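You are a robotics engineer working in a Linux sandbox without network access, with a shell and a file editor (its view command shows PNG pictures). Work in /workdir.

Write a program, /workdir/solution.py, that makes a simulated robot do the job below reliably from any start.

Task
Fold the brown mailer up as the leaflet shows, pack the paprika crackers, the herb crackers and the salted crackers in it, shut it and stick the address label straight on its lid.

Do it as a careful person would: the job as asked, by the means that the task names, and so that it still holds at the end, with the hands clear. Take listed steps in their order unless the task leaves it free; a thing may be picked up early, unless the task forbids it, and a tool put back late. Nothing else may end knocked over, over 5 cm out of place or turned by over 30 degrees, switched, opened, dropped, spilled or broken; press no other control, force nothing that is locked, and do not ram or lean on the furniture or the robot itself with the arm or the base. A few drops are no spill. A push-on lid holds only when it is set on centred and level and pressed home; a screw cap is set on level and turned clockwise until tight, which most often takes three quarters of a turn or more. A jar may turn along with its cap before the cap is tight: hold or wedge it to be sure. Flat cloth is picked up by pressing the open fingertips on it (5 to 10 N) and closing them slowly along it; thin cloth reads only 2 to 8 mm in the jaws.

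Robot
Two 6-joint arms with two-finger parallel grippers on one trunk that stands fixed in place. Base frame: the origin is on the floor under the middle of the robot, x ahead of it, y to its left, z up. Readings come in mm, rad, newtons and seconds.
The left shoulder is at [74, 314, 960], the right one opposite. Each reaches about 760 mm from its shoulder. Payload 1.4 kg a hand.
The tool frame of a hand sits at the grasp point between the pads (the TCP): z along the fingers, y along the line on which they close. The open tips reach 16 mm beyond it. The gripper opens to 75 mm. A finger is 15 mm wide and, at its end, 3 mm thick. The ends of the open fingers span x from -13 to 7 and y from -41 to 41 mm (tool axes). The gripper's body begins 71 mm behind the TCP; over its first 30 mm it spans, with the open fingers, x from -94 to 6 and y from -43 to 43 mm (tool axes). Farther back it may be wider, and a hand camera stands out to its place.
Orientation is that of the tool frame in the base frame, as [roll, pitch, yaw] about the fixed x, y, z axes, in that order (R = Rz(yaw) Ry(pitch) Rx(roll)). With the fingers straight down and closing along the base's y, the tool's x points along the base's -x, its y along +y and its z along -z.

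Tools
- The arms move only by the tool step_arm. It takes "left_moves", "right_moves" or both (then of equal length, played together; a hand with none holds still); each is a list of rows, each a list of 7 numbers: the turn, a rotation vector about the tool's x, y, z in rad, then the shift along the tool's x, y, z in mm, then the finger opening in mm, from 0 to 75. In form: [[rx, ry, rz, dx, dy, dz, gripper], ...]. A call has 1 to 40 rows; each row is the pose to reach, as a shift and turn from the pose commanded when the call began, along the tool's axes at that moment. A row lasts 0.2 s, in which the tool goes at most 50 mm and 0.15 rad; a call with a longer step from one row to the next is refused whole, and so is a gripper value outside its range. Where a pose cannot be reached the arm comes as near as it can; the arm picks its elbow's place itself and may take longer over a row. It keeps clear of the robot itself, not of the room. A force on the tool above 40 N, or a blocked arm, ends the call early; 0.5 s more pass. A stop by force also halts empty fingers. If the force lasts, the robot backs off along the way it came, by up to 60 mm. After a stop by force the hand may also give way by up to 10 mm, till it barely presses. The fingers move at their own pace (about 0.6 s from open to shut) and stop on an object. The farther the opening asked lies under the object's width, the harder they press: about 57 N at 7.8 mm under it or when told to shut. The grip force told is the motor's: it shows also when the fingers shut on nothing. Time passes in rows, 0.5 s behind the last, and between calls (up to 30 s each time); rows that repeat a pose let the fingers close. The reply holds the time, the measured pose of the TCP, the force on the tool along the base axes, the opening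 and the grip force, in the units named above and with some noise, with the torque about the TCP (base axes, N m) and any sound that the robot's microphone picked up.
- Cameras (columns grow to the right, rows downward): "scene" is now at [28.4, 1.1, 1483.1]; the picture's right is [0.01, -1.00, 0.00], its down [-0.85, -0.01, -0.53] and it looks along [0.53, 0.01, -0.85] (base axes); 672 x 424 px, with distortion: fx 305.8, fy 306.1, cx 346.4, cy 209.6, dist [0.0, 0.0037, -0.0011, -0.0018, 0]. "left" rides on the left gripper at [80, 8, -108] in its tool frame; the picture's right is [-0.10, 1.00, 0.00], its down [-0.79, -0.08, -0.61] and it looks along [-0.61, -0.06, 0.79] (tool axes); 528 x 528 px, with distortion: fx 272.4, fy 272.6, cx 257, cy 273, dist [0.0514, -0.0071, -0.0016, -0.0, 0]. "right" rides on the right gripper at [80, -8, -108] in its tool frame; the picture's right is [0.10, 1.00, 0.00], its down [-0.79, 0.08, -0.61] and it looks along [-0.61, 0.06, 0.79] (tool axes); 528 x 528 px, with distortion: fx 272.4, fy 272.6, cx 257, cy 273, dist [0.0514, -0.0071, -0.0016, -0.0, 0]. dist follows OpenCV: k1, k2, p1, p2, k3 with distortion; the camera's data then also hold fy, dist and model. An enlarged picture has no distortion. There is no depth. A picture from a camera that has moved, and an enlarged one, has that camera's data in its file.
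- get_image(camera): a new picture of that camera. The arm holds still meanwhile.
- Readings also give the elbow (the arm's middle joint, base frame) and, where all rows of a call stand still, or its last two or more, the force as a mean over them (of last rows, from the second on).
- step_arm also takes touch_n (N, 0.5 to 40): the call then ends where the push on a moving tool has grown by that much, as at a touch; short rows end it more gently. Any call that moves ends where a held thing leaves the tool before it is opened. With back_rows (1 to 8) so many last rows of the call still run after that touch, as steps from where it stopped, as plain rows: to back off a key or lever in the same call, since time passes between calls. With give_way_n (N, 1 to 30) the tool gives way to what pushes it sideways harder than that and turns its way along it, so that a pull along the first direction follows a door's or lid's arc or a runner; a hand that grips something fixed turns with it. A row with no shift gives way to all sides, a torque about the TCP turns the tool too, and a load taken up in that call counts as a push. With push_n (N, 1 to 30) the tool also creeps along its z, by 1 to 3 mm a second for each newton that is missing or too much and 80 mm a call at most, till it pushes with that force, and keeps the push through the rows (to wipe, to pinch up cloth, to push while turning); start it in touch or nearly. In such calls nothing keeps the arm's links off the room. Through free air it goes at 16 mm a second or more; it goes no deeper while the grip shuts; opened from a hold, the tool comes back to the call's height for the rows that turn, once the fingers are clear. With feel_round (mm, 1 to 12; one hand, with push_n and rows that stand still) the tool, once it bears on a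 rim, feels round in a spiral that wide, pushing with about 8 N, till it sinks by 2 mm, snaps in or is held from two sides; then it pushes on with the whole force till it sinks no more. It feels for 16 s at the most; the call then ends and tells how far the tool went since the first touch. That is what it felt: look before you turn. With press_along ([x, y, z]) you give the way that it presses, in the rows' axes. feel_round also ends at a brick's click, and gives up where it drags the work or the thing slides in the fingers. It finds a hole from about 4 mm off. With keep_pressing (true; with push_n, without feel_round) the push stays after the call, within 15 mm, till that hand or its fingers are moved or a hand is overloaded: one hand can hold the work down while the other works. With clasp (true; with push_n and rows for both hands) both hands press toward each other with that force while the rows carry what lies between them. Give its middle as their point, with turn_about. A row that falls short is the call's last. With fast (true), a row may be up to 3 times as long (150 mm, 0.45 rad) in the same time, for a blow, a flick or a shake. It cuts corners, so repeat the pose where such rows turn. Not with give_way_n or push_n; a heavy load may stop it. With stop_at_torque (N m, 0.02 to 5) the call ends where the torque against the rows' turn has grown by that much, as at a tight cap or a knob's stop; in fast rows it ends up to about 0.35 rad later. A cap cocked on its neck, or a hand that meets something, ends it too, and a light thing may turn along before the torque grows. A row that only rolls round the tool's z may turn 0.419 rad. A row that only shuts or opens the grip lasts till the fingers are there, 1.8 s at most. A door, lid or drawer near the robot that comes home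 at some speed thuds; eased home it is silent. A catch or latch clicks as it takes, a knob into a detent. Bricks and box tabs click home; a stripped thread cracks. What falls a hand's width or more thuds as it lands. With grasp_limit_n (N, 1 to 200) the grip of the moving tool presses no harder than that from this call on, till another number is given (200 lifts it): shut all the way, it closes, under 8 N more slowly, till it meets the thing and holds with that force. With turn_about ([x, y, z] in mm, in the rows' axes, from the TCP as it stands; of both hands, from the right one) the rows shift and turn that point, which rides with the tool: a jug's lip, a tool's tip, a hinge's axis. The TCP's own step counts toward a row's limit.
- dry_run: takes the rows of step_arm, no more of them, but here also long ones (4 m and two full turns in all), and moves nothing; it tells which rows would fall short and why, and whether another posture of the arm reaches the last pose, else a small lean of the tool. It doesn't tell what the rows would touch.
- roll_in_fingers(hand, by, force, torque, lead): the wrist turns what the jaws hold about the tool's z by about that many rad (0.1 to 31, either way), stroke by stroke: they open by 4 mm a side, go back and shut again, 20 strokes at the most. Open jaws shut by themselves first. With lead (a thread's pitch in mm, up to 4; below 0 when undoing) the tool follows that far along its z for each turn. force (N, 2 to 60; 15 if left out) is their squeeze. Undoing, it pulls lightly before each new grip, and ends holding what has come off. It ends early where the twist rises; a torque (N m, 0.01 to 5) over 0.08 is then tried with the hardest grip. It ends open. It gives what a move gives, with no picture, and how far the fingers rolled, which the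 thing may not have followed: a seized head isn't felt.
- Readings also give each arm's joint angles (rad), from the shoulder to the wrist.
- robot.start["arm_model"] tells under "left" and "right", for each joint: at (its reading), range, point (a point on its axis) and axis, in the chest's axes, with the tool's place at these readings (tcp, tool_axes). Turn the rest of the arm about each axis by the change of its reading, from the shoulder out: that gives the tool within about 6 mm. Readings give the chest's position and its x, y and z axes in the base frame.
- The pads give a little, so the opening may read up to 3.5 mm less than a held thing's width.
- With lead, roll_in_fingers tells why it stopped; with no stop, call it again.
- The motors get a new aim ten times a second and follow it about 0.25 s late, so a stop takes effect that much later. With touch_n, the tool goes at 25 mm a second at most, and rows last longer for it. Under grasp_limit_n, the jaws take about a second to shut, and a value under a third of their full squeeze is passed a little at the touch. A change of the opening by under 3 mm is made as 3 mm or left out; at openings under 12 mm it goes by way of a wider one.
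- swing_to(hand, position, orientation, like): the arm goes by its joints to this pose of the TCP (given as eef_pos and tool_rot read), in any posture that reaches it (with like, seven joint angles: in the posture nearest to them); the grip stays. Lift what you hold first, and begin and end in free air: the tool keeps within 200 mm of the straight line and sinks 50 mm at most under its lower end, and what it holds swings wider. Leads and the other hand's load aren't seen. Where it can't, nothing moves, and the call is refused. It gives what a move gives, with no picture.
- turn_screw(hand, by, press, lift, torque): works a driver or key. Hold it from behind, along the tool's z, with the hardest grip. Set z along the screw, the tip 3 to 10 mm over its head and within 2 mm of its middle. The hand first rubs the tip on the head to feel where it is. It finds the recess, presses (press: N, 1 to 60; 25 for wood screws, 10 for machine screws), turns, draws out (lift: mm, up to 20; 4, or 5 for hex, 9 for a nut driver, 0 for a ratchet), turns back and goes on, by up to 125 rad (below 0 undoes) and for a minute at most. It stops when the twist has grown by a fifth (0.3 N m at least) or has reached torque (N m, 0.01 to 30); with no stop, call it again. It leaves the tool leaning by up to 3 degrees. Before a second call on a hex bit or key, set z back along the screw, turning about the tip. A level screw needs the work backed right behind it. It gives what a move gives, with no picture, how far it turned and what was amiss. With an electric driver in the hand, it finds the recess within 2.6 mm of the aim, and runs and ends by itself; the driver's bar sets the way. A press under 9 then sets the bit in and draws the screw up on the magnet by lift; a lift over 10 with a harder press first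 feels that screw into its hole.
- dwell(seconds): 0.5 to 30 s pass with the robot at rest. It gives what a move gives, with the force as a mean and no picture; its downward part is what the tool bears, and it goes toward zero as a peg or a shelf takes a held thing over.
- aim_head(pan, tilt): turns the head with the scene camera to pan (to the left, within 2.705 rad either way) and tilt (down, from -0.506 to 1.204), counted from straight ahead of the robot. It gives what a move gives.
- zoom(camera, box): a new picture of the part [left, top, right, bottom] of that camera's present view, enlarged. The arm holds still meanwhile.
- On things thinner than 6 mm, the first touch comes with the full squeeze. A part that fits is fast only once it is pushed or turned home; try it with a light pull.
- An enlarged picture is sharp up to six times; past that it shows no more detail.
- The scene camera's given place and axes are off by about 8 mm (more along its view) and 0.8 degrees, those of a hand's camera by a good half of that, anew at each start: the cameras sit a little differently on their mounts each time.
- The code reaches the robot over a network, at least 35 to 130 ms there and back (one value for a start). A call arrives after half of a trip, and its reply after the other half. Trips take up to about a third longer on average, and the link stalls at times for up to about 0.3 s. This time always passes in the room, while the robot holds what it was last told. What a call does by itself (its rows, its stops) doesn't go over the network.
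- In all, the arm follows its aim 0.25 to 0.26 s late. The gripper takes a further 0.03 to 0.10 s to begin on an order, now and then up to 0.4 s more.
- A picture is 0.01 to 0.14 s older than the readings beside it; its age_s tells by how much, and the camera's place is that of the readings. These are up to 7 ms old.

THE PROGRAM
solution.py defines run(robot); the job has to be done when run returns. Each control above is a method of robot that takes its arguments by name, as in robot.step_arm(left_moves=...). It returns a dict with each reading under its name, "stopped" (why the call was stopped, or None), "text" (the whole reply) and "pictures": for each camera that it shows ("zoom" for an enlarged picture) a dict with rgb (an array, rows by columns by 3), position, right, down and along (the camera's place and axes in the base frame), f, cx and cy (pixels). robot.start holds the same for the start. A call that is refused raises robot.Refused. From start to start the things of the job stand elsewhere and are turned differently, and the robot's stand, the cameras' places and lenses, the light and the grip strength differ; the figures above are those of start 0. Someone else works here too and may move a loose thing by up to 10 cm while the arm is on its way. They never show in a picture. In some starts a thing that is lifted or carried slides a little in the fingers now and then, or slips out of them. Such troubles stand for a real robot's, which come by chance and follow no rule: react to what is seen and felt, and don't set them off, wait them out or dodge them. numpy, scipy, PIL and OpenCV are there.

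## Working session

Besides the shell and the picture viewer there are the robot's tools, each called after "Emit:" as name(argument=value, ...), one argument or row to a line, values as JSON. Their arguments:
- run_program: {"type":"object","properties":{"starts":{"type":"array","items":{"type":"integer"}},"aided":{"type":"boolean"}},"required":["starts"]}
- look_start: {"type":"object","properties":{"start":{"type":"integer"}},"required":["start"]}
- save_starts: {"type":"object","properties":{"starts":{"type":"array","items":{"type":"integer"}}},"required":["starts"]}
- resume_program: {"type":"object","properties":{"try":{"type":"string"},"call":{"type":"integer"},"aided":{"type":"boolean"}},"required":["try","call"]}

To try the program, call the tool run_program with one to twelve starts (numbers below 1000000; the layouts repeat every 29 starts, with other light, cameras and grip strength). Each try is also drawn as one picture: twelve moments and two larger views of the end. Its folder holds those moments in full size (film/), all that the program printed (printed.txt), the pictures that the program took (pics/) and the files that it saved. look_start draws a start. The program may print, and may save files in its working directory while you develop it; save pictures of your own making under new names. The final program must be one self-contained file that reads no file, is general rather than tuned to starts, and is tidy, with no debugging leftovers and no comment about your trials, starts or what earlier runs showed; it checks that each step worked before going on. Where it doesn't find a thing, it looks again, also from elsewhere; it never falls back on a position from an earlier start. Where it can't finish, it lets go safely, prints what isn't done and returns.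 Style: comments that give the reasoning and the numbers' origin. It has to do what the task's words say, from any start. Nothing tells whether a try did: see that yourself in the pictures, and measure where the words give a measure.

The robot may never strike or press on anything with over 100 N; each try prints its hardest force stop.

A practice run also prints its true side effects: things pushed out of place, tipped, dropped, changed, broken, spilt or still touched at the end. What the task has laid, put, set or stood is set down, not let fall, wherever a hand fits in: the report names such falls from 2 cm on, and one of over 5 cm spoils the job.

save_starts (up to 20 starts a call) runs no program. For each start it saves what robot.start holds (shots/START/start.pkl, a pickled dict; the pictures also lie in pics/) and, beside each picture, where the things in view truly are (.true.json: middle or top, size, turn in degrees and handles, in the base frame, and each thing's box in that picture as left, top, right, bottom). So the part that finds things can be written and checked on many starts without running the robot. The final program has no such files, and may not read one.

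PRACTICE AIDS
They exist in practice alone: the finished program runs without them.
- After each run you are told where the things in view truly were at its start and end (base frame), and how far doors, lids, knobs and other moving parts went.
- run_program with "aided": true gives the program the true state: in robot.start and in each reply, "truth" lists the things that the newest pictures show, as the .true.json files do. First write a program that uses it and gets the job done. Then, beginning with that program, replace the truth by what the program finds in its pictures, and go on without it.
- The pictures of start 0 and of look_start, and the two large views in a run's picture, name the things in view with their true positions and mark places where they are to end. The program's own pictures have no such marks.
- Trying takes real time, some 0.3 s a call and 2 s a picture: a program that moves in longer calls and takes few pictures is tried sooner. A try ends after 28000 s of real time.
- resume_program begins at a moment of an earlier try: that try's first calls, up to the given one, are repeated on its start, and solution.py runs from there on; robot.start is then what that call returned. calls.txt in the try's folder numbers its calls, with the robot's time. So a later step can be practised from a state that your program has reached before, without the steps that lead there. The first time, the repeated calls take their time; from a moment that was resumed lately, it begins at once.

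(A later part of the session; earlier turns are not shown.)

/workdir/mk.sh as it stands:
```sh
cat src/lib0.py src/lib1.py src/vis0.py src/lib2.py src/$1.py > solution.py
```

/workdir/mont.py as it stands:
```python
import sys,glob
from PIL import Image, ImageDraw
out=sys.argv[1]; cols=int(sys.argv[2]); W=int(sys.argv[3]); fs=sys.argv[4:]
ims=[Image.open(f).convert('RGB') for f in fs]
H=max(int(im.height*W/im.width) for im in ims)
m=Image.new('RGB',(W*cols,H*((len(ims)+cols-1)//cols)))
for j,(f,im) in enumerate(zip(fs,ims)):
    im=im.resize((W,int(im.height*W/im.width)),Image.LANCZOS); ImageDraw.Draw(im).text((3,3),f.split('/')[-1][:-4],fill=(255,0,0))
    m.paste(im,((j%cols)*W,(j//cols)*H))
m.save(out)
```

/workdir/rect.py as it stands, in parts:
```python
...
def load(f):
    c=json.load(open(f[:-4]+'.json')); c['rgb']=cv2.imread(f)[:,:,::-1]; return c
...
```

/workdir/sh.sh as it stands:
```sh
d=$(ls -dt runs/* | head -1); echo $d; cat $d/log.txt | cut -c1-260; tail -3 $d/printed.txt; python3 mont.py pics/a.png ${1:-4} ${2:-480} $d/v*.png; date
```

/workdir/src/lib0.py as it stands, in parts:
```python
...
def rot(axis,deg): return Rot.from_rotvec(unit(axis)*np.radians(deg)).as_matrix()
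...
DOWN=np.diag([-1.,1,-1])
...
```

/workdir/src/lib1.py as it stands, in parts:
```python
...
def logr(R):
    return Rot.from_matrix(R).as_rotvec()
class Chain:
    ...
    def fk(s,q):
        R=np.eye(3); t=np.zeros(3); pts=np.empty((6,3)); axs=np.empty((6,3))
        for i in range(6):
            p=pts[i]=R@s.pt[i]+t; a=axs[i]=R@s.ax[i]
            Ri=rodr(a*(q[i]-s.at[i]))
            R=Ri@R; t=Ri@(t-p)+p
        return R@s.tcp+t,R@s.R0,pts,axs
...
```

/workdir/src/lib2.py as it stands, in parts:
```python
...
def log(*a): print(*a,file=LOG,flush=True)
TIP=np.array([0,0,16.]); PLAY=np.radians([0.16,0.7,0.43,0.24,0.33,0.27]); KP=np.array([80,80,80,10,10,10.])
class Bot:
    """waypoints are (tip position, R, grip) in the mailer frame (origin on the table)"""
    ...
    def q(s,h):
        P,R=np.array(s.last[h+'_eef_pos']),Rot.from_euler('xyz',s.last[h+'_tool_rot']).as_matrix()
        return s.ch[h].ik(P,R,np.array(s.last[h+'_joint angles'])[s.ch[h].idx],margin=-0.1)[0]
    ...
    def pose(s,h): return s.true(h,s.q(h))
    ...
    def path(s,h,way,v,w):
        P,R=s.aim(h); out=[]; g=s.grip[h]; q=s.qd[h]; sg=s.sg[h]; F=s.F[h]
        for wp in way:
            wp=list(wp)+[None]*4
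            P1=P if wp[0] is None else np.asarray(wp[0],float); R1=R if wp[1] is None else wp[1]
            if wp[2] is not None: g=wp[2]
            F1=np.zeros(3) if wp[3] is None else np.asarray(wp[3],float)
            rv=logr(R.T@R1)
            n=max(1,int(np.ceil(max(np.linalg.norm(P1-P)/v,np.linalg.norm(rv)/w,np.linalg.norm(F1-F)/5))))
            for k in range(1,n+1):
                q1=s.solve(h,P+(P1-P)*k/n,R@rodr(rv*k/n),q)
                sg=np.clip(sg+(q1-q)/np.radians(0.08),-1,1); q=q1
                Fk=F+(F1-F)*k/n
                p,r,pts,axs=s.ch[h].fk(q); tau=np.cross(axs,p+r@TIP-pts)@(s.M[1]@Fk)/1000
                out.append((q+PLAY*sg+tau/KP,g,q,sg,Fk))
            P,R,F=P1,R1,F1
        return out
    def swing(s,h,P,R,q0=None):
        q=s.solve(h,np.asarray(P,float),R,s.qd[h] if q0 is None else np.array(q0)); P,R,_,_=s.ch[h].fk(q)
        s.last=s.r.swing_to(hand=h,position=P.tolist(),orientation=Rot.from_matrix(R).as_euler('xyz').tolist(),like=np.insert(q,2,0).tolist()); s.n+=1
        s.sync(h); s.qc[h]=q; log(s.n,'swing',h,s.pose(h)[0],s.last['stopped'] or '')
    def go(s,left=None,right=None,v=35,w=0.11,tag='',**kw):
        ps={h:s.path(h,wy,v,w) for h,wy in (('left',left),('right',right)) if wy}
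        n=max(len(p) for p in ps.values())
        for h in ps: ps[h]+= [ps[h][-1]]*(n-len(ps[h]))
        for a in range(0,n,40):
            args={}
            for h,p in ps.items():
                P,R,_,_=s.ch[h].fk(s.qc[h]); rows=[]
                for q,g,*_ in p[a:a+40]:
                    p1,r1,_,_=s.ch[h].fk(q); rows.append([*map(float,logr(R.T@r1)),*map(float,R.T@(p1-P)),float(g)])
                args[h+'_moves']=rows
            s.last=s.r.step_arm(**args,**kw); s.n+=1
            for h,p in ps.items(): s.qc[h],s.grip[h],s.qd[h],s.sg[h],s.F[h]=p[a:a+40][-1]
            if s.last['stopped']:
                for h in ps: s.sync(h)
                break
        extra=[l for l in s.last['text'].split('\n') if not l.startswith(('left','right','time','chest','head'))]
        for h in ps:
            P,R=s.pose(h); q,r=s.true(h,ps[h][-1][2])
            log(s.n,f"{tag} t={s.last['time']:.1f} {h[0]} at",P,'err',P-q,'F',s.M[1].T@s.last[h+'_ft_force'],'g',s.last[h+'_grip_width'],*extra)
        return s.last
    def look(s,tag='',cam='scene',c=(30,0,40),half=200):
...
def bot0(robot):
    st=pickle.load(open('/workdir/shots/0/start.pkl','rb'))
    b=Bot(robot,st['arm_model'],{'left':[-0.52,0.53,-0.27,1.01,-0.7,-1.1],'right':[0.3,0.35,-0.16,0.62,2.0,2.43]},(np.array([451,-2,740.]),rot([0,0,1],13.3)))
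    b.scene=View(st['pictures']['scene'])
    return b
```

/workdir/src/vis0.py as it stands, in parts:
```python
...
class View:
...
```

View /workdir/pics/a.png

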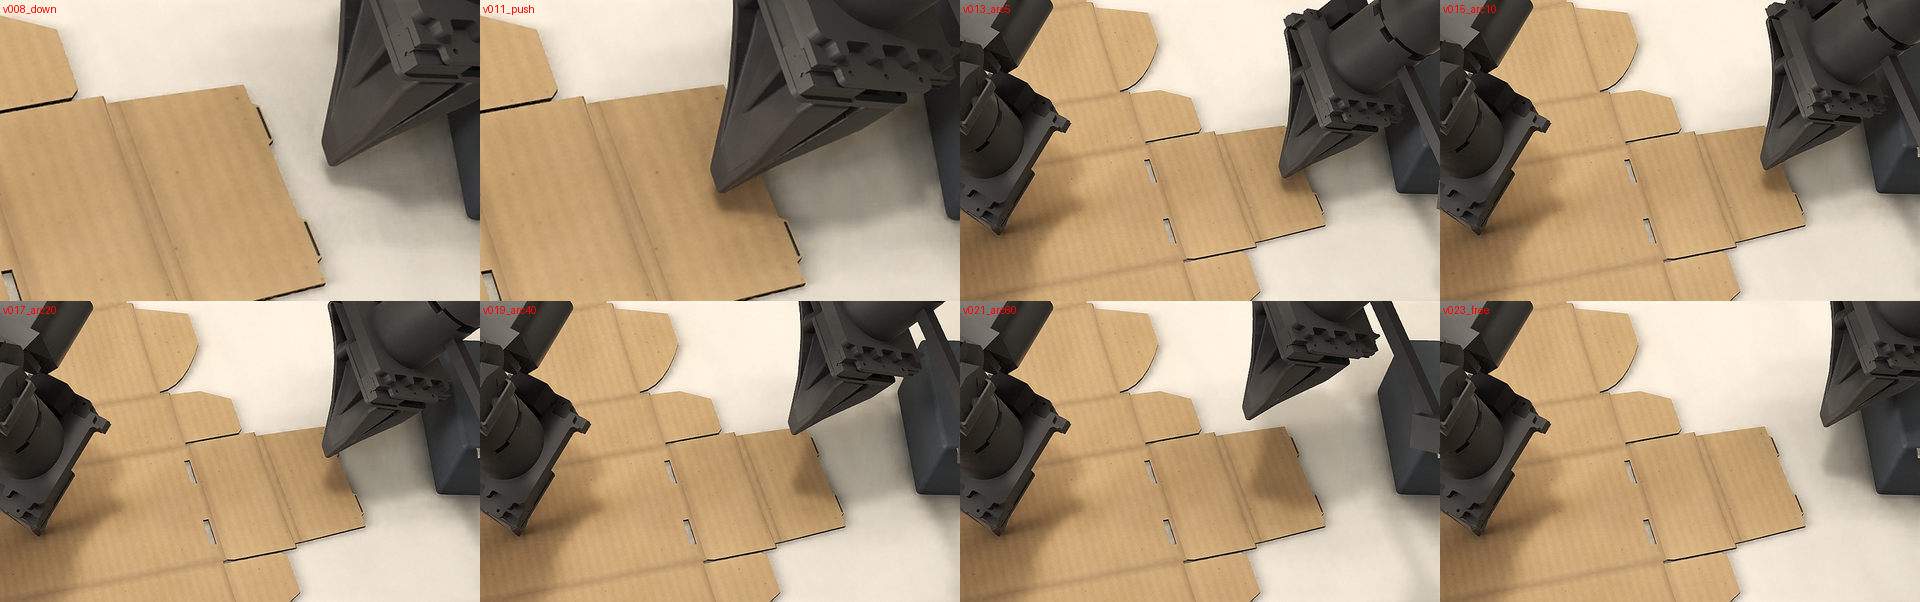

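```bash
cd /workdir; cat > src/e3.py <<'E'
def run(robot):
    b=bot0(robot)
    RR=rot([0,1,0],-10)@rot([1,0,0],20)@rot([0,0,1],45)@DOWN
    RL=rot([0,1,0],-5)@rot([1,0,0],-25)@DOWN
    b.swing('right',[0,-20,90],RR); b.swing('left',[0,228,80],RL)
    b.go(right=[([0,-20,15],RR,0)],left=[([0,228,12],RL,0)])
    b.go(right=[([0,-20,3],RR,0)],left=[([0,228,1],RL,0)],v=5)
    b.go(right=[([0,-20,3],RR,0,[0,0,-12])],left=[([0,228,1],RL,0,[0,0,-2])])
    b.look('down',c=(0,200,0),half=100)
    z=b.pose('left')[0][2]
    b.go(left=[([0,222,z],RL,0,[0,0,-1])],v=4)
    b.go(left=[([0,220,z],RL,0,[0,-4,-1])],v=4)
    b.look('push',c=(0,200,0),half=100)
    for a in (3,8,20,40,60):
        c,s=np.cos(np.radians(a)),np.sin(np.radians(a))
        b.go(left=[([0,98+121*c,z+121*s],RL,0,[0,-4*c,0])],v=6)
        b.look('arc%d'%a,c=(0,120,40))
    b.go(left=[([0,240,70],RL,0)],v=20)
    b.look('free',c=(0,120,40))
E
bash mk.sh e3
```

```text
(no output)
```

Emit:
run_program(
  starts=[0],
  aided=true,
)

```text
start 0: the program ran to its end; ended at 20 s after 21 calls; force stops 0; side effects: mailer is still touched; picture: runs/009_start0/film.png
truly, at the start (base frame, mm): brown mailer middle [451.0, -2.0, 741.0], turned -77.0 degrees; paprika crackers middle [433.0, 319.0, 753.0], turned -85.0 degrees; brown mailer inside top [455.0, -1.0, 743.0], turned -77.0 degrees; herb crackers middle [508.0, 321.0, 753.0], turned -92.0 degrees; salted crackers middle [582.0, 324.0, 753.0], turned -86.0 degrees; address label middle [492.0, -350.0, 815.0], turned -90.0 degrees; brown mailer front wall middle [368.0, -22.0, 741.0], turned to 0.0 degrees (shut 90.0, open 0.0); brown mailer right front ear middle [397.0, -138.0, 741.0], turned to -0.0 degrees (shut 90.0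, open 0.0); brown mailer left front ear middle [341.0, 95.0, 741.0], turned to -0.0 degrees (shut 90.0, open 0.0); brown mailer right outer wall middle [480.0, -126.0, 741.0], turned to -0.0 degrees (shut 90.0, open 0.0); brown mailer right wall top middle [488.0, -157.0, 741.0], turned to 0.0 degrees (shut 90.0, open 0.0); brown mailer right inner wall middle [495.0, -188.0, 741.0], turned to 0.0 degrees (shut 90.0, open 0.0); brown mailer left outer wall middle [421.0, 122.0, 741.0], turned to -0.0 degrees (shut 90.0, open 0.0); brown mailer left wall top middle [414.0, 154.0, 741.0], turned to 0.0 degrees (shut 90.0, open 0.0); order tray middle [508.0, 321.0, 746.0], turned -88.0 degrees; brown mailer back wall middle [534.0, 18.0, 741.0], turned to -0.0 degrees (shut 90.0, open 0.0)
truly, at the end (base frame, mm): brown mailer middle [451.0, -3.0, 741.0], turned -77.0 degrees; paprika crackers middle [433.0, 319.0, 753.0], turned -85.0 degrees; brown mailer inside top [455.0, -2.0, 743.0], turned -77.0 degrees; herb crackers middle [508.0, 321.0, 753.0], turned -92.0 degrees; salted crackers middle [582.0, 324.0, 753.0], turned -86.0 degrees; address label middle [492.0, -350.0, 815.0], turned -90.0 degrees; brown mailer front wall middle [368.0, -22.0, 742.0], turned to 0.1 degrees (shut 90.0, open 0.0); brown mailer back wall middle [534.0, 17.0, 741.0], turned to 0.0 degrees (shut 90.0, open 0.0); brown mailer left inner wall middle [407.0, 184.0, 742.0], turned to 0.1 degrees (shut 90.0, open 0.0); brown mailer right outer wall middle [481.0, -127.0, 742.0], turned to 0.0 degrees (shut 90.0, open 0.0); brown mailer left wall top middle [414.0, 153.0, 742.0], turned to 0.1 degrees (shut 90.0, open 0.0); brown mailer right front ear middle [397.0, -139.0, 742.0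], turned to 0.0 degrees (shut 90.0, open 0.0); brown mailer right back ear middle [561.0, -100.0, 741.0], turned to 0.0 degrees (shut 90.0, open 0.0); brown mailer right wall top middle [488.0, -158.0, 742.0], turned to -0.0 degrees (shut 90.0, open 0.0); brown mailer left outer wall middle [422.0, 122.0, 742.0], turned to 0.2 degrees (shut 90.0, open 0.0); order tray middle [508.0, 321.0, 746.0], turned -88.0 degrees
truly, parts that move: brown mailer front wall turns from 90 (shut) to 0 (open) degrees: 0 at the start, 0 to 0.1 on the way, 0.1 at the end; brown mailer right front ear turns from 90 (shut) to 0 (open) degrees: -0 at the start, -0 to -0 on the way, 0 at the end; brown mailer left front ear turns from 90 (shut) to 0 (open) degrees: -0 at the start, -0 to -0 on the way, 0 at the end; brown mailer right outer wall turns from 90 (shut) to 0 (open) degrees: -0 at the start, -0 to -0 on the way, 0 at the end; brown mailer right wall top turns from 90 (shut) to 0 (open) degrees: 0 at the start, 0 to 0 on the way, -0 at the end; brown mailer right inner wall turns from 90 (shut) to 0 (open) degrees: 0 at the start, 0 to 0 on the way, 0 at the end; brown mailer left outer wall turns from 90 (shut) to 0 (open) degrees: -0 at the start, -0 to 0.2 on the way, 0.2 at the end; brown mailer left wall top turns from 90 (shut) to 0 (open) degrees: 0 at the start, 0 to 0.1 on the way, 0.1 at the end
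```

```bash
cd /workdir; bash sh.sh
```

```text
runs/009_start0
1 swing right [ -3.6 -22.   90. ] 
2 swing left [  1.1 228.7  77.2] 
3  t=3.8 l at [ -2.1 230.2  10.8] err [-2.1  2.2 -1.2] F [0.6 1.  0.4] g 0.0
3  t=3.8 r at [ -0.5 -19.3  13.4] err [-0.5  0.7 -1.6] F [2.3 0.7 0.7] g 0.0
4  t=5.0 l at [ -1.9 229.6  -0.3] err [-1.9  1.6 -1.3] F [-0.1 -0.3  0.5] g 0.0
4  t=5.0 r at [ -1.1 -19.8   3.7] err [-1.   0.2  0.7] F [-1.1 -0.8  0.4] g 0.0
5  t=6.2 l at [ -2.6 229.5  -1.5] err [-2.6  1.5 -2.5] F [ 0.5 -0.2  4. ] g 0.0
5  t=6.2 r at [ -2.5 -21.1   0.9] err [-2.5 -1.1 -2.1] F [-0.5  0.4 12.2] g 0.0
6    LOOK down box [0. 0. 1.] yaw -77.0 tilt 0 bw=0 fw=0 lfe=0 liw=-0 low=0 lwt=0 rbe=0 rfe=0 row=0 rwt=-0
7  t=7.5 l at [ -2.6 228.2  -1.5] err [-2.6  6.2 -0.1] F [-2.5  1.4  0.6] g 0.0
8  t=8.4 l at [  0.7 219.9  -1.3] err [ 0.8 -0.1  0.2] F [-2.1  4.5  3.1] g 0.0
9    LOOK push box [0. 0. 1.] yaw -77.0 tilt 0 bw=0 fw=0 lbe=0 liw=0 low=-0 lwt=0 rbe=0 rfe=0 row=0 rwt=-0
10  t=9.7 l at [  1.1 207.    9.2] err [  1.1 -11.9   4.3] F [ 1.  -0.2 -0.4] g 0.0
11    LOOK arc3 box [-0.2 -1.   1. ] yaw -77.0 tilt 0 bw=0 fw=0 lbe=0 lfe=0 liw=0 low=0 lwt=0 rbe=0 rfe=0 row=0
12  t=11.0 l at [  5.6 203.4  21.7] err [  5.6 -14.4   6.3] F [ 0.7  0.  -0.4] g 0.0
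13    LOOK arc8 box [-0.2 -1.   1. ] yaw -77.0 tilt 0 bw=0 fw=0 lbe=0 lfe=0 liw=0 low=0 lwt=0 rbe=0 rfe=0 row=0
14  t=12.8 l at [  3.3 198.9  45. ] err [  3.3 -12.8   5.1] F [-0.7 -0.2 -1.4] g 0.0
15    LOOK arc20 box [-0.2 -1.   1. ] yaw -77.0 tilt 0 bw=0 fw=0 lbe=0 liw=0 low=0 lwt=0 rbe=0 rfe=0 row=0 rwt=-0
16  t=15.4 l at [  1.6 177.   82.2] err [  1.6 -13.7   5.9] F [-0.3 -1.1 -0.1] g 0.0
17    LOOK arc40 box [-0.2 -1.   1. ] yaw -77.0 tilt 0 bw=0 fw=0 lbe=0 liw=0 low=0 lwt=0 rbe=0 rfe=0 row=0 rwt=-0
18  t=17.9 l at [  2.5 149.9 108.4] err [ 2.5 -8.6  5.1] F [-0.  -0.9  0.3] g 0.0
19    LOOK arc60 box [-0.2 -1.   1. ] yaw -77.0 tilt 0 bw=0 fw=0 lbe=0 liw=0 low=0 lwt=0 rbe=0 rfe=0 row=0 rwt=-0
20  t=19.7 l at [ -1.8 238.5  70.8] err [-1.8 -1.5  0.8] F [ 0.3 -0.4  1.2] g 0.0
21    LOOK free box [-0.2 -1.   1. ] yaw -77.0 tilt 0 bw=0 fw=0 liw=0 low=0 lwt=0 rbe=0 rfe=0 row=0 rwt=-0
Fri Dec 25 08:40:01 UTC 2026
```

View /workdir/pics/a.png

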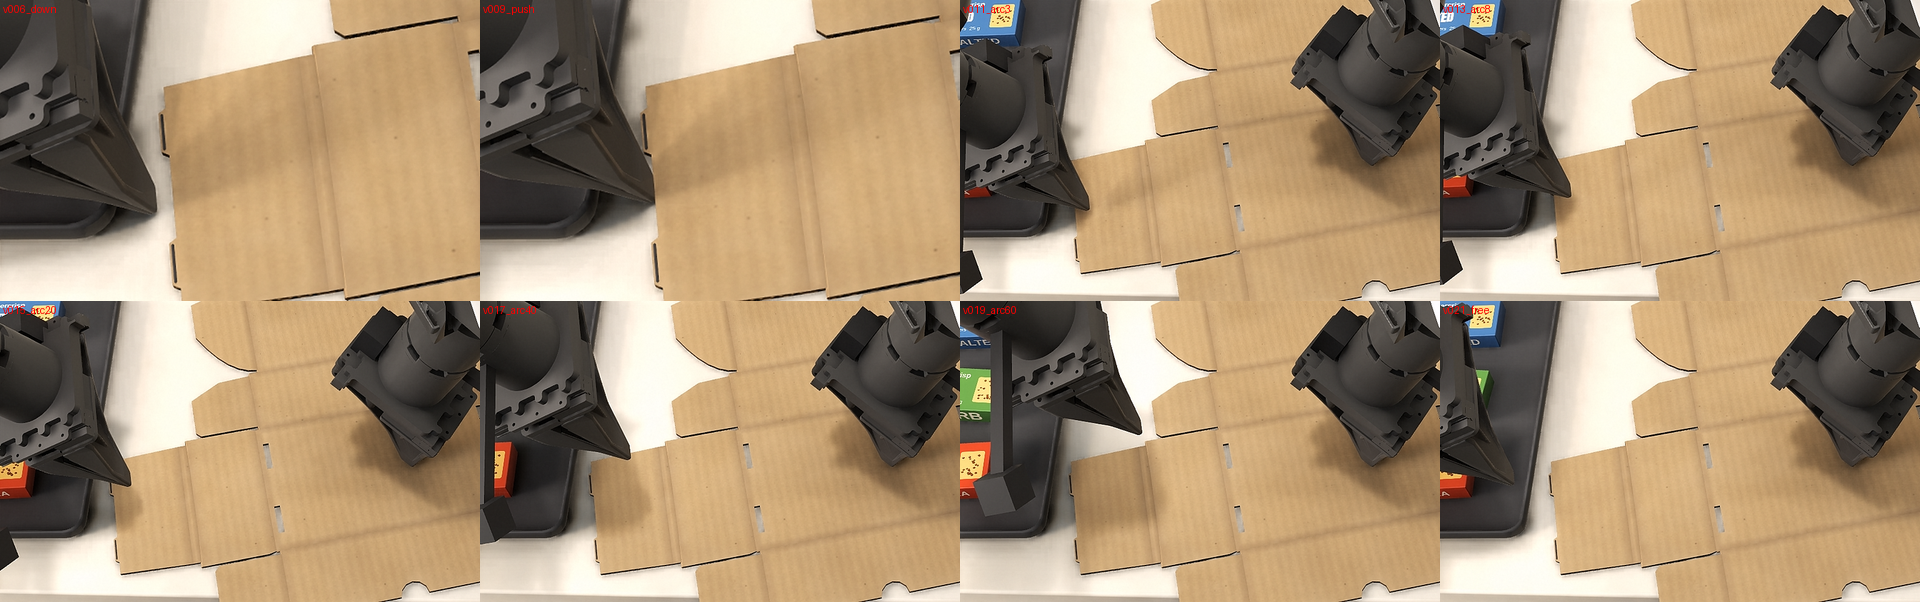

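```bash
cd /workdir; cat >> src/lib2.py <<'E'
def bot5(robot):
    st=pickle.load(open('/workdir/shots/5/start.pkl','rb'))
    b=Bot(robot,st['arm_model'],{'left':[0.04,0.8,-0.9,2.54,2.48,-0.27],'right':[-0.68,-1.21,1.89,-2.36,-2.12,-1.33]},(np.array([450,-120,740.]),rot([0,0,1],0)))
    b.scene=View(st['pictures']['scene'])
    return b
E
cat > src/e3.py <<'E'
def run(robot):
    b=bot5(robot)
    RL=rot([0,1,0],-20)@rot([1,0,0],-30)@rot([0,0,1],-45)@DOWN
    b.swing('left',[10,30,90],RL)
    b.go(left=[([10,30,15],RL,0)])
    b.go(left=[([10,30,3],RL,0),([10,30,3],RL,0,[0,0,-16])],v=6)
    first=True
    for tilt,g,f in ((45,0,7),(12,40,6),(30,40,6),(50,30,6),(62,20,7)):
        R=rot([0,1,0],-tilt)@rot([0,0,1],90)@DOWN
        y=R[:,1]*np.sign(R[0,1])      # from the lower finger to the upper one
        o=y*g/2+[0,0,3*np.sin(np.radians(tilt))]
        Y=-55
        if first: b.swing('right',np.array([-125,Y,50])+o,R); first=False
        b.go(right=[(np.array([-122,Y,40])+o,R,g),(np.array([-122,Y,10])+o,R,g)])
        b.go(right=[(np.array([-122,Y,0])+o,R,g),(np.array([-122,Y,0])+o,R,g,[0,0,-2]),(np.array([-114,Y,0])+o,R,g,[0,0,-2]),(np.array([-114,Y,0])+o,R,g,[f,0,-2])],v=4)
        b.look('push%d'%tilt,c=(-114,Y,0),half=80)
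        b.go(right=[(np.array([-114,Y,0])+o,R,g,[f,0,0]),(np.array([-114,Y,4])+o,R,g,[f,0,0])],v=1.5)
        b.look('up%d'%tilt,c=(-114,Y,0),half=80)
        b.go(right=[(np.array([-112,Y,14])+o,R,g,[f*.7,0,0])],v=2.5)
        b.look('upp%d'%tilt,c=(-114,Y,0),half=80)
        b.go(right=[(np.array([-130,Y,20])+o,R,g)])
E
bash mk.sh e3
```

```text
(no output)
```

Emit:
run_program(
  starts=[5],
  aided=true,
)

```text
start 5: the program crashed; ended at 23 s after 20 calls; force stops 0; side effects: mailer is still touched; picture: runs/010_start5/film.png
truly, at the start (base frame, mm): brown mailer middle [450.0, -120.0, 741.0], turned -90.0 degrees; paprika crackers middle [415.0, 313.0, 753.0], turned -174.0 degrees; brown mailer inside top [454.0, -120.0, 743.0], turned -90.0 degrees; herb crackers middle [419.0, 238.0, 753.0], turned 179.0 degrees; salted crackers middle [422.0, 163.0, 753.0], turned -175.0 degrees; address label middle [442.0, -450.0, 815.0], turned -90.0 degrees; brown mailer right front ear middle [366.0, -240.0, 741.0], turned to -0.0 degrees (shut 90.0, open 0.0); brown mailer front wall middle [365.0, -120.0, 741.0], turned to 0.0 degrees (shut 90.0, open 0.0); brown mailer right outer wall middle [450.0, -248.0, 741.0], turned to -0.0 degrees (shut 90.0, open 0.0); brown mailer right wall top middle [450.0, -280.0, 741.0], turned to 0.0 degrees (shut 90.0, open 0.0); brown mailer right inner wall middle [450.0, -312.0, 741.0], turned to 0.0 degrees (shut 90.0, open 0.0); brown mailer left front ear middle [366.0, 0.0, 741.0], turned to -0.0 degrees (shut 90.0, open 0.0); brown mailer right back ear middle [534.0, -240.0, 741.0], turned to 0.0 degrees (shut 90.0, open 0.0); brown mailer back wall middle [536.0, -120.0, 741.0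], turned to -0.0 degrees (shut 90.0, open 0.0); brown mailer left outer wall middle [450.0, 8.0, 741.0], turned to -0.0 degrees (shut 90.0, open 0.0); brown mailer left wall top middle [450.0, 40.0, 741.0], turned to 0.0 degrees (shut 90.0, open 0.0)
truly, at the end (base frame, mm): brown mailer middle [453.0, -119.0, 741.0], turned -89.0 degrees; paprika crackers middle [415.0, 313.0, 753.0], turned -174.0 degrees; brown mailer inside top [457.0, -119.0, 743.0], turned -89.0 degrees; herb crackers middle [419.0, 238.0, 753.0], turned 179.0 degrees; salted crackers middle [422.0, 163.0, 753.0], turned -175.0 degrees; brown mailer front wall middle [368.0, -121.0, 742.0], turned to 0.3 degrees (shut 90.0, open 0.0); brown mailer back wall middle [539.0, -117.0, 742.0], turned to 0.1 degrees (shut 90.0, open 0.0); brown mailer right front ear middle [372.0, -241.0, 742.0], turned to 0.0 degrees (shut 90.0, open 0.0); brown mailer left outer wall middle [450.0, 8.0, 742.0], turned to 0.1 degrees (shut 90.0, open 0.0); brown mailer left back ear middle [535.0, 2.0, 742.0], turned to 0.0 degrees (shut 90.0, open 0.0); brown mailer right outer wall middle [456.0, -247.0, 742.0], turned to 0.2 degrees (shut 90.0, open 0.0); brown mailer left front ear middle [366.0, -1.0, 742.0], turned to 0.0 degrees (shut 90.0, open 0.0); brown mailer left wall top middle [450.0, 40.0, 742.0], turned to -0.0 degrees (shut 90.0, open 0.0); brown mailer right wall top middle [457.0, -279.0, 742.0], turned to -0.0 degrees (shut 90.0, open 0.0); brown mailer left inner wall middle [449.0, 72.0, 742.0], turned to -0.0 degrees (shut 90.0, open 0.0); brown mailer lid middle [623.0, -115.0, 742.0], turned to -0.0 degrees (shut 90.0, open 0.0)
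truly, parts that move: brown mailer right front ear turns from 90 (shut) to 0 (open) degrees: -0 at the start, -0 to -0 on the way, 0 at the end; brown mailer front wall turns from 90 (shut) to 0 (open) degrees: 0 at the start, 0 to 3.5 on the way, 0.3 at the end; brown mailer right outer wall turns from 90 (shut) to 0 (open) degrees: -0 at the start, -0 to 0.2 on the way, 0.2 at the end; brown mailer right wall top turns from 90 (shut) to 0 (open) degrees: 0 at the start, 0 to 0 on the way, -0 at the end; brown mailer right inner wall turns from 90 (shut) to 0 (open) degrees: 0 at the start, 0 to 0 on the way, 0 at the end; brown mailer left front ear turns from 90 (shut) to 0 (open) degrees: -0 at the start, -0 to -0 on the way, 0 at the end; brown mailer right back ear turns from 90 (shut) to 0 (open) degrees: 0 at the start, 0 to 0 on the way, 0 at the end; brown mailer back wall turns from 90 (shut) to 0 (open) degrees: -0 at the start, -0 to 0.1 on the way, 0.1 at the end
Traceback (most recent call last):
  File "solution.py", line 221, in run
    b.go(right=[(np.array([-130,Y,20])+o,R,g)])
    ~~~~^^^^^^^^^^^^^^^^^^^^^^^^^^^^^^^^^^^^^^^
  File "solution.py", line 168, in go
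    s.last=s.r.step_arm(**args,**kw); s.n+=1
           ~~~~~~~~~~~~^^^^^^^^^^^^^
Refused: row 1 steps farther than a row can; nothing moved
```

```bash
cd /workdir; bash sh.sh 6 320
```

```text
runs/010_start5
1 swing left [ 8.8 29.  94.8] 
2  t=2.9 l at [10.  30.2 14.3] err [-0.   0.2 -0.7] F [ 0.3 -0.1 -0.1] g 0.0
3  t=4.7 l at [ 6.  32.9 -0.9] err [-4.   2.9 -3.9] F [-0.2 -1.  18.5] g 0.0
4 swing right [-123.9  -54.2   50.5] 
5  t=7.2 r at [-122.9  -57.7   11.4] err [-0.9 -2.7 -0.7] F [-0.9  0.2  1.4] g 0.0
6  t=9.4 r at [-108.7  -54.2    5.8] err [5.3 0.8 3.7] F [-3.9 -0.9  1.9] g 0.0
7    LOOK push45 box [2. 1. 1.] yaw -89.0 tilt 0 bw=0 fw=0 lbe=0 lfe=0 liw=-0 low=0 lwt=-0 rfe=0 row=0 rwt=-0
8  t=11.1 r at [-91.1 -42.8  26.1] err [22.9 12.2 20. ] F [-0.4  0.6 -1.4] g 0.0
9    LOOK up45 box [2. 1. 1.] yaw -89.0 tilt 0 bw=0 fw=0 lbe=0 lfe=0 liw=-0 low=0 lwt=-0 rfe=0 row=0 rwt=-0
10  t=13.1 r at [-96.6 -47.8  30.5] err [15.4  7.2 14.4] F [ 0.6 -0.3 -0.9] g 0.0
11    LOOK upp45 box [2. 1. 1.] yaw -89.0 tilt 0 bw=0 fw=0 lbe=0 lfe=0 liw=-0 low=0 lwt=-0 rfe=0 row=0 rwt=-0
12  t=14.3 r at [-130.7  -54.2   22.7] err [-0.7  0.8  0.5] F [ 0.1 -0.3 -1.7] g 0.0
13  t=16.3 r at [-104.5  -55.5   13.6] err [-2.  -0.5 -1.2] F [-0.6 -0.1  0.2] g 40.0
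14  t=18.7 r at [-88.  -51.8   5.4] err [6.5 3.2 0.6] F [-4.1 -0.1  0.5] g 40.4
15    LOOK push12 box [3. 1. 1.] yaw -89.0 tilt 0 bw=0 fw=0 lbe=0 lfe=0 liw=-0 low=0 lwt=-0 rfe=0 row=0 rwt=-0
16  t=20.4 r at [-87.5 -51.7   9.3] err [6.9 3.3 0.5] F [-4.  -1.  -1.2] g 40.4
17    LOOK up12 box [3. 1. 1.] yaw -89.0 tilt 0 bw=0 fw=4 lbe=0 lfe=0 liw=-0 low=0 lwt=-0 rfe=0 row=0 rwt=-0
18  t=22.3 r at [-60.8 -42.2  31.4] err [31.6 12.8 12.6] F [-0.2 -0.4 -0.6] g 40.0
19    LOOK upp12 box [3. 1. 1.] yaw -89.0 tilt 0 bw=0 fw=0 lbe=0 lfe=0 liw=-0 low=0 lwt=-0 rfe=0 row=0 rwt=-0
Refused: row 1 steps farther than a row can; nothing moved
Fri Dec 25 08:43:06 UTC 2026
```

View /workdir/pics/a.png

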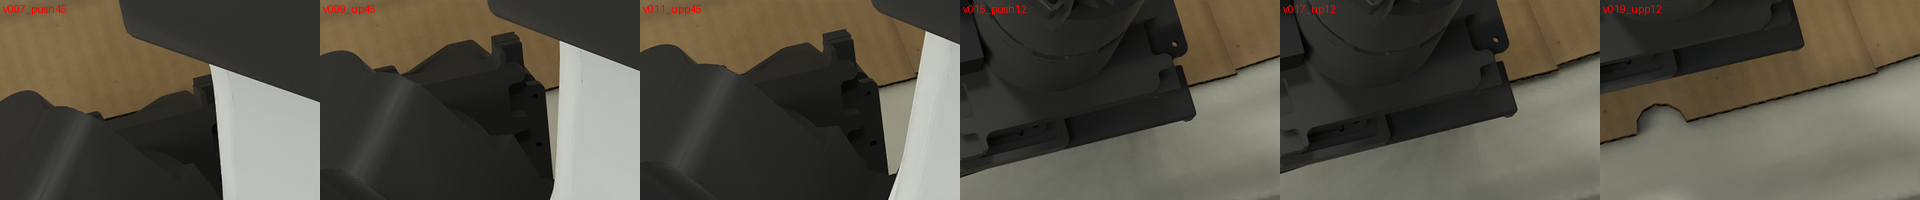

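```bash
cd /workdir; cat > src/e4.py <<'E'
def run(robot):
    b=bot5(robot); rng=np.random.default_rng(0); rec=[]
    RL=rot([0,1,0],-20)@rot([1,0,0],-30)@rot([0,0,1],-45)@DOWN
    RR=rot([0,1,0],-5)@rot([1,0,0],10)@DOWN
    b.swing('left',[10,130,90],RL); b.swing('right',[-20,-100,90],RR)
    b.go(left=[([10,130,15],RL,0)],right=[([-20,-100,15],RR,0)])
    b.go(left=[([10,130,3],RL,0,[0,0,-8])],right=[([-20,-100,3],RR,0,[0,0,-8])],v=6)
    for k in range(30):
        f=rng.uniform(4,22); F=np.array([rng.uniform(-.3,.3)*f,rng.uniform(-.3,.3)*f,-f])
        r=b.go(left=[([10,130,3],RL,0,F)]*3,right=[([-20,-100,3],RR,0,F*[1,-1,1])]*3)
        rec.append({h:(b.qc[h],b.q(h),r[h+'_ft_force'],r[h+'_moment'],F) for h in ('left','right')})
    pickle.dump((robot.start['arm_model'],rec),open('rec.pkl','wb'))
E
bash mk.sh e4
```

```text
(no output)
```

Emit:
run_program(
  starts=[5],
)

```text
start 5: the program crashed; ended at 32 s after 23 calls; force stops 0; side effects: mailer is still touched; mailer right side is still touched; mailer left side is still touched; picture: runs/011_start5/film.png
truly, at the start (base frame, mm): brown mailer middle [450.0, -120.0, 741.0], turned -90.0 degrees; paprika crackers middle [415.0, 313.0, 753.0], turned -174.0 degrees; brown mailer inside top [454.0, -120.0, 743.0], turned -90.0 degrees; herb crackers middle [419.0, 238.0, 753.0], turned 179.0 degrees; salted crackers middle [422.0, 163.0, 753.0], turned -175.0 degrees; address label middle [442.0, -450.0, 815.0], turned -90.0 degrees; brown mailer right front ear middle [366.0, -240.0, 741.0], turned to -0.0 degrees (shut 90.0, open 0.0); brown mailer front wall middle [365.0, -120.0, 741.0], turned to 0.0 degrees (shut 90.0, open 0.0); brown mailer right outer wall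 middle [450.0, -248.0, 741.0], turned to -0.0 degrees (shut 90.0, open 0.0); brown mailer right wall top middle [450.0, -280.0, 741.0], turned to 0.0 degrees (shut 90.0, open 0.0); brown mailer right inner wall middle [450.0, -312.0, 741.0], turned to 0.0 degrees (shut 90.0, open 0.0); brown mailer left front ear middle [366.0, 0.0, 741.0], turned to -0.0 degrees (shut 90.0, open 0.0); brown mailer right back ear middle [534.0, -240.0, 741.0], turned to 0.0 degrees (shut 90.0, open 0.0); brown mailer back wall middle [536.0, -120.0, 741.0], turned to -0.0 degrees (shut 90.0, open 0.0); brown mailer left outer wall middle [450.0, 8.0, 741.0], turned to -0.0 degrees (shut 90.0, open 0.0); brown mailer left wall top middle [450.0, 40.0, 741.0], turned to 0.0 degrees (shut 90.0, open 0.0)
truly, at the end (base frame, mm): brown mailer middle [452.0, -123.0, 741.0], turned -90.0 degrees; paprika crackers middle [415.0, 313.0, 753.0], turned -174.0 degrees; brown mailer inside top [456.0, -123.0, 743.0], turned -90.0 degrees; herb crackers middle [419.0, 238.0, 753.0], turned 179.0 degrees; salted crackers middle [422.0, 163.0, 753.0], turned -175.0 degrees; address label middle [442.0, -450.0, 815.0], turned -90.0 degrees; brown mailer left outer wall middle [453.0, 4.0, 741.0], turned to -0.0 degrees (shut 90.0, open 0.0); brown mailer left wall top middle [453.0, 37.0, 741.0], turned to 0.7 degrees (shut 90.0, open 0.0); brown mailer right outer wall middle [451.0, -251.0, 741.0], turned to 0.0 degrees (shut 90.0, open 0.0); brown mailer left inner wall middle [453.0, 68.0, 742.0], turned to -0.0 degrees (shut 90.0, open 0.0); brown mailer right front ear middle [367.0, -242.0, 742.0], turned to 0.0 degrees (shut 90.0, open 0.0); brown mailer right wall top middle [451.0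, -283.0, 741.0], turned to 0.0 degrees (shut 90.0, open 0.0); brown mailer left back ear middle [537.0, -4.0, 742.0], turned to 0.0 degrees (shut 90.0, open 0.0); brown mailer left front ear middle [368.0, -3.0, 742.0], turned to 0.0 degrees (shut 90.0, open 0.0); brown mailer right inner wall middle [450.0, -315.0, 742.0], turned to -0.0 degrees (shut 90.0, open 0.0); brown mailer right back ear middle [535.0, -244.0, 742.0], turned to 0.0 degrees (shut 90.0, open 0.0)
truly, parts that move: brown mailer right front ear turns from 90 (shut) to 0 (open) degrees: -0 at the start, -0 to -0 on the way, 0 at the end; brown mailer front wall turns from 90 (shut) to 0 (open) degrees: 0 at the start, 0 to 0 on the way, 0 at the end; brown mailer right outer wall turns from 90 (shut) to 0 (open) degrees: -0 at the start, -0 to -0 on the way, 0 at the end; brown mailer right wall top turns from 90 (shut) to 0 (open) degrees: 0 at the start, 0 to 0 on the way, 0 at the end; brown mailer right inner wall turns from 90 (shut) to 0 (open) degrees: 0 at the start, 0 to 0 on the way, -0 at the end; brown mailer left front ear turns from 90 (shut) to 0 (open) degrees: -0 at the start, -0 to -0 on the way, 0 at the end; brown mailer right back ear turns from 90 (shut) to 0 (open) degrees: 0 at the start, 0 to 0 on the way, 0 at the end; brown mailer back wall turns from 90 (shut) to 0 (open) degrees: -0 at the start, -0 to -0 on the way, -0 at the end
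Traceback (most recent call last):
  File "solution.py", line 210, in run
    r=b.go(left=[([10,130,3],RL,0,F)]*3,right=[([-20,-100,3],RR,0,F*[1,-1,1])]*3)
  File "solution.py", line 168, in go
    s.last=s.r.step_arm(**args,**kw); s.n+=1
           ~~~~~~~~~~~~^^^^^^^^^^^^^
Refused: row 1 steps farther than a row can; nothing moved
```

```bash
cd /workdir; cat > id3.py <<'E'
exec(open('src/lib0.py').read()+open('src/lib1.py').read())
import glob,sys
np.set_printoptions(precision=2)
run=sorted(glob.glob('runs/011*'))[0]
model,rec=pickle.load(open(run+'/rec.pkl','rb'))
for h in ('left','right'):
    ch=Chain(model[h],np.array([0,0,960.]))
    qc=np.array([r[h][0] for r in rec]); q=np.array([r[h][1] for r in rec]); e=qc-q
    tau=[];Ps=[];Js=[]
    for r in rec:
        P,R,pts,axs=ch.fk(r[h][1]); tau.append(np.cross(axs,P-pts)@r[h][2]/1000+axs@r[h][3]); Ps.append(P+16*R[:,2])
    tau=np.array(tau)
    print(h,'kp',np.array([-np.polyfit(e[:,j],tau[:,j],1)[0] for j in range(6)]),'cor',np.array([np.corrcoef(e[:,j],tau[:,j])[0,1] for j in range(6)]))
    F=np.array([r[h][2] for r in rec]); A=np.c_[F,np.ones(len(F))]
    print(np.linalg.lstsq(A,np.array(Ps),rcond=None)[0][:3])
    print(np.c_[[r[h][4] for r in rec],F,np.array(Ps)-Ps[0]][:8])
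E
python3 id3.py
```

```text
Traceback (most recent call last):
  File "/workdir/id3.py", line 5, in <module>
    model,rec=pickle.load(open(run+'/rec.pkl','rb'))
                          ~~~~^^^^^^^^^^^^^^^^^^^^^
FileNotFoundError: [Errno 2] No such file or directory: 'runs/011_start5/rec.pkl'
```

```bash
cd /workdir; cut -c1-130 runs/011_start5/log.txt | sed -n 5,22p; python3 - <<'E'
s=open('src/lib2.py').read()
s=s.replace("""                out.append((q+PLAY*sg+tau/KP,g,q,sg,Fk))
""","""                c=q+PLAY*sg+tau/KP; p1,r1,_,_=s.ch[h].fk(c); p0,r0,_,_=s.ch[h].fk(qc)
                m=int(np.ceil(max(np.linalg.norm(p1-p0)/48,np.linalg.norm(logr(r0.T@r1))/0.145,1e-6)))
                for i in range(1,m+1): out.append((qc+(c-qc)*i/m,g,q,sg,Fk))
                qc=c
""").replace("sg=s.sg[h]; F=s.F[h]\n","sg=s.sg[h]; F=s.F[h]; qc=s.qc[h]\n")
s=s.replace("        extra=[l","        s.rec.append({h:(s.qc[h],s.q(h),s.last[h+'_ft_force'],s.last[h+'_moment'],s.F[h]) for h in s.qc}); pickle.dump((s.model,s.rec),open('rec.pkl','wb'))\n        extra=[l")
s=s.replace("s.n=0\n","s.n=0; s.rec=[]; s.model=model\n")
s=s.replace("KP=np.array([80,80,80,10,10,10.])","KP=np.array([80,80,80,25,10,10.])")
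open('src/lib2.py','w').write(s)
s=open('src/e4.py').read()
s=s.replace("range(30)","range(20)").replace("    pickle.dump((robot.start['arm_model'],rec),open('rec.pkl','wb'))\n","")
open('src/e4.py','w').write(s)
E
bash mk.sh e4
```

```text
4  t=4.8 l at [  4.6 135.7   2. ] err [-5.4  5.7 -1. ] F [-1.6  1.8 11.8] g 0.0
4  t=4.8 r at [ -24.7 -101.1    2.4] err [-4.7 -1.1 -0.6] F [-0.9 -1.2 10.7] g 0.0
5  t=6.2 l at [ -0.3 132.1   0.2] err [-10.3   2.1  -2.8] F [ 0.8  4.7 19.7] g 0.0
5  t=6.2 r at [-25.8 -99.    2.2] err [-5.8  1.  -0.8] F [ 1.4 -4.3 16.8] g 0.0
6  t=7.8 l at [  5.7 136.2   2.8] err [-4.3  6.2 -0.2] F [-2.7  0.9  9.2] g 0.0
6  t=7.8 r at [ -23.9 -102.6    2.6] err [-3.9 -2.6 -0.4] F [-1.7  0.1  9.3] g 0.0
7  t=9.4 l at [  4.6 136.9  -0.1] err [-5.4  6.9 -3.1] F [-3.1  0.4 18.4] g 0.0
7  t=9.4 r at [ -23.8 -102.8    2. ] err [-3.8 -2.8 -1. ] F [-2.  -0.5 17.6] g 0.0
8  t=10.8 l at [  2.7 133.3  -0.3] err [-7.3  3.3 -3.3] F [-4.2  5.2 24.5] g 0.0
8  t=10.8 r at [-23.7 -98.5   1.9] err [-3.7  1.5 -1.1] F [-3.5 -6.5 24. ] g 0.0
9  t=12.9 l at [  5.2 131.5   5.2] err [-4.8  1.5  2.2] F [-0.4  1.   2.9] g 0.0 stops so far: 1 stopped in row 5 (left hand): the
9  t=12.9 r at [-24.6 -99.6   3.5] err [-4.6  0.4  0.5] F [0.7 1.5 0.4] g 0.0 stops so far: 1 stopped in row 5 (left hand): the ar
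10  t=14.3 l at [  6.1 133.5   2. ] err [-3.9  3.5 -1. ] F [-3.9  1.6 10.7] g 0.0 stops so far: 1
10  t=14.3 r at [ -23.6 -100.1    2.4] err [-3.6 -0.1 -0.6] F [-3.6 -0.1  8.8] g 0.0 stops so far: 1
11  t=15.5 l at [  3.7 130.9   1.5] err [-6.3  0.9 -1.5] F [-0.8  2.3 13.5] g 0.0 stops so far: 1
11  t=15.5 r at [-24.7 -98.    2.7] err [-4.7  2.  -0.3] F [ 0.5 -2.4 11.9] g 0.0 stops so far: 1
12  t=16.7 l at [  6.3 134.1   2.4] err [-3.7  4.1 -0.6] F [-2.7  0.3 11. ] g 0.0 stops so far: 1
12  t=16.7 r at [ -24.  -100.2    2.6] err [-4.  -0.2 -0.4] F [-0.8 -0.7  9. ] g 0.0 stops so far: 1
```

Emit:
run_program(
  starts=[5],
)

```text
start 5: the program ran to its end; ended at 33 s after 24 calls; force stops 0; side effects: mailer right side is still touched; mailer left side is still touched; picture: runs/012_start5/film.png
truly, at the start (base frame, mm): brown mailer middle [450.0, -120.0, 741.0], turned -90.0 degrees; paprika crackers middle [415.0, 313.0, 753.0], turned -174.0 degrees; brown mailer inside top [454.0, -120.0, 743.0], turned -90.0 degrees; herb crackers middle [419.0, 238.0, 753.0], turned 179.0 degrees; salted crackers middle [422.0, 163.0, 753.0], turned -175.0 degrees; address label middle [442.0, -450.0, 815.0], turned -90.0 degrees; brown mailer right front ear middle [366.0, -240.0, 741.0], turned to -0.0 degrees (shut 90.0, open 0.0); brown mailer front wall middle [365.0, -120.0, 741.0], turned to 0.0 degrees (shut 90.0, open 0.0); brown mailer right outer wall middle [450.0, -248.0, 741.0], turned to -0.0 degrees (shut 90.0, open 0.0); brown mailer right wall top middle [450.0, -280.0, 741.0], turned to 0.0 degrees (shut 90.0, open 0.0); brown mailer right inner wall middle [450.0, -312.0, 741.0], turned to 0.0 degrees (shut 90.0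, open 0.0); brown mailer left front ear middle [366.0, 0.0, 741.0], turned to -0.0 degrees (shut 90.0, open 0.0); brown mailer right back ear middle [534.0, -240.0, 741.0], turned to 0.0 degrees (shut 90.0, open 0.0); brown mailer back wall middle [536.0, -120.0, 741.0], turned to -0.0 degrees (shut 90.0, open 0.0); brown mailer left outer wall middle [450.0, 8.0, 741.0], turned to -0.0 degrees (shut 90.0, open 0.0); brown mailer left wall top middle [450.0, 40.0, 741.0], turned to 0.0 degrees (shut 90.0, open 0.0)
truly, at the end (base frame, mm): brown mailer middle [450.0, -120.0, 741.0], turned -90.0 degrees; paprika crackers middle [415.0, 313.0, 753.0], turned -174.0 degrees; brown mailer inside top [454.0, -120.0, 743.0], turned -90.0 degrees; herb crackers middle [419.0, 238.0, 753.0], turned 179.0 degrees; salted crackers middle [422.0, 163.0, 753.0], turned -175.0 degrees; address label middle [442.0, -450.0, 815.0], turned -90.0 degrees; brown mailer left outer wall middle [450.0, 7.0, 741.0], turned to -0.1 degrees (shut 90.0, open 0.0); brown mailer left wall top middle [450.0, 40.0, 741.0], turned to 0.8 degrees (shut 90.0, open 0.0); brown mailer right outer wall middle [450.0, -248.0, 741.0], turned to 0.0 degrees (shut 90.0, open 0.0); brown mailer left inner wall middle [450.0, 72.0, 742.0], turned to -0.0 degrees (shut 90.0, open 0.0); brown mailer right front ear middle [366.0, -240.0, 742.0], turned to 0.0 degrees (shut 90.0, open 0.0); brown mailer right wall top middle [450.0, -280.0, 741.0], turned to 0.0 degrees (shut 90.0, open 0.0); brown mailer left back ear middle [534.0, 0.0, 742.0], turned to 0.0 degrees (shut 90.0, open 0.0); brown mailer left front ear middle [366.0, 0.0, 742.0], turned to 0.0 degrees (shut 90.0, open 0.0); brown mailer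 right inner wall middle [450.0, -312.0, 742.0], turned to -0.0 degrees (shut 90.0, open 0.0); brown mailer right back ear middle [534.0, -240.0, 742.0], turned to 0.0 degrees (shut 90.0, open 0.0)
truly, parts that move: brown mailer right front ear turns from 90 (shut) to 0 (open) degrees: -0 at the start, -0 to -0 on the way, 0 at the end; brown mailer front wall turns from 90 (shut) to 0 (open) degrees: 0 at the start, 0 to 0 on the way, 0 at the end; brown mailer right outer wall turns from 90 (shut) to 0 (open) degrees: -0 at the start, -0 to -0 on the way, 0 at the end; brown mailer right wall top turns from 90 (shut) to 0 (open) degrees: 0 at the start, 0 to 0 on the way, 0 at the end; brown mailer right inner wall turns from 90 (shut) to 0 (open) degrees: 0 at the start, 0 to 0 on the way, -0 at the end; brown mailer left front ear turns from 90 (shut) to 0 (open) degrees: -0 at the start, -0 to -0 on the way, 0 at the end; brown mailer right back ear turns from 90 (shut) to 0 (open) degrees: 0 at the start, 0 to 0 on the way, 0 at the end; brown mailer back wall turns from 90 (shut) to 0 (open) degrees: -0 at the start, -0 to -0 on the way, -0 at the end
```

```bash
cd /workdir; sed -i "s/runs\/011\*/runs\/012*/; s/^for h in ('left','right'):/rec=rec[2:]\nfor h in ('left','right'):/" id3.py; python3 id3.py
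```

```text
left kp [88.13 90.46 71.38 12.73  9.43  8.27] cor [-0.96 -0.98 -0.96 -0.92 -0.96 -0.79]
[[-0.73 -0.3  -0.22]
 [-0.21 -0.87  0.27]
 [-0.22  0.09 -0.35]]
[[ -2.14  -4.26 -15.47  -2.     6.9   21.8    0.     0.     0.  ]
 [  0.81   1.06  -4.3   -3.8    2.2    9.2    4.81   4.79   2.52]
 [  2.05   0.39 -14.92  -4.8    3.5   19.7    3.69   5.03  -0.52]
 [  3.95  -6.22 -20.83  -5.     6.2   24.2    1.72   1.68  -0.82]
 [ -5.44   2.68 -19.43  -2.5    3.4   27.6   -3.71   4.86  -5.88]
 [  1.56   0.18  -7.16  -5.2    2.3   10.2    3.89   3.91   1.96]
 [ -0.44  -2.66  -9.39  -3.     5.    13.6    1.49   1.04   1.64]
 [  0.64   0.55  -6.24  -4.2    1.2   10.9    4.31   4.55   2.3 ]]
right kp [81.84 79.66 70.06 12.23  9.38  9.71] cor [-0.96 -0.99 -0.95 -0.88 -0.96 -0.94]
[[-0.53  0.19 -0.04]
 [-0.03 -0.71 -0.11]
 [-0.09 -0.06 -0.1 ]]
[[ -2.14   4.26 -15.47   1.2   -4.5   17.8    0.     0.     0.  ]
 [  0.81  -1.06  -4.3    0.4    1.     7.5    1.98  -3.77   0.59]
 [  2.05  -0.39 -14.92  -0.2    0.5   16.4    1.38  -3.98  -0.21]
 [  3.95   6.22 -20.83  -1.4   -5.5   20.     1.08   0.38   0.01]
 [ -5.44  -2.68 -19.43   3.9    2.3   23.5   -3.2   -4.81  -1.72]
 [  1.56  -0.18  -7.16  -2.2   -0.5    8.7    1.69  -3.07   0.41]
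 [ -0.44   2.66  -9.39   1.3   -1.5   11.8    0.56  -0.26   0.52]
 [  0.64  -0.55  -6.24  -0.6   -1.     8.     1.51  -2.27   0.61]]
```

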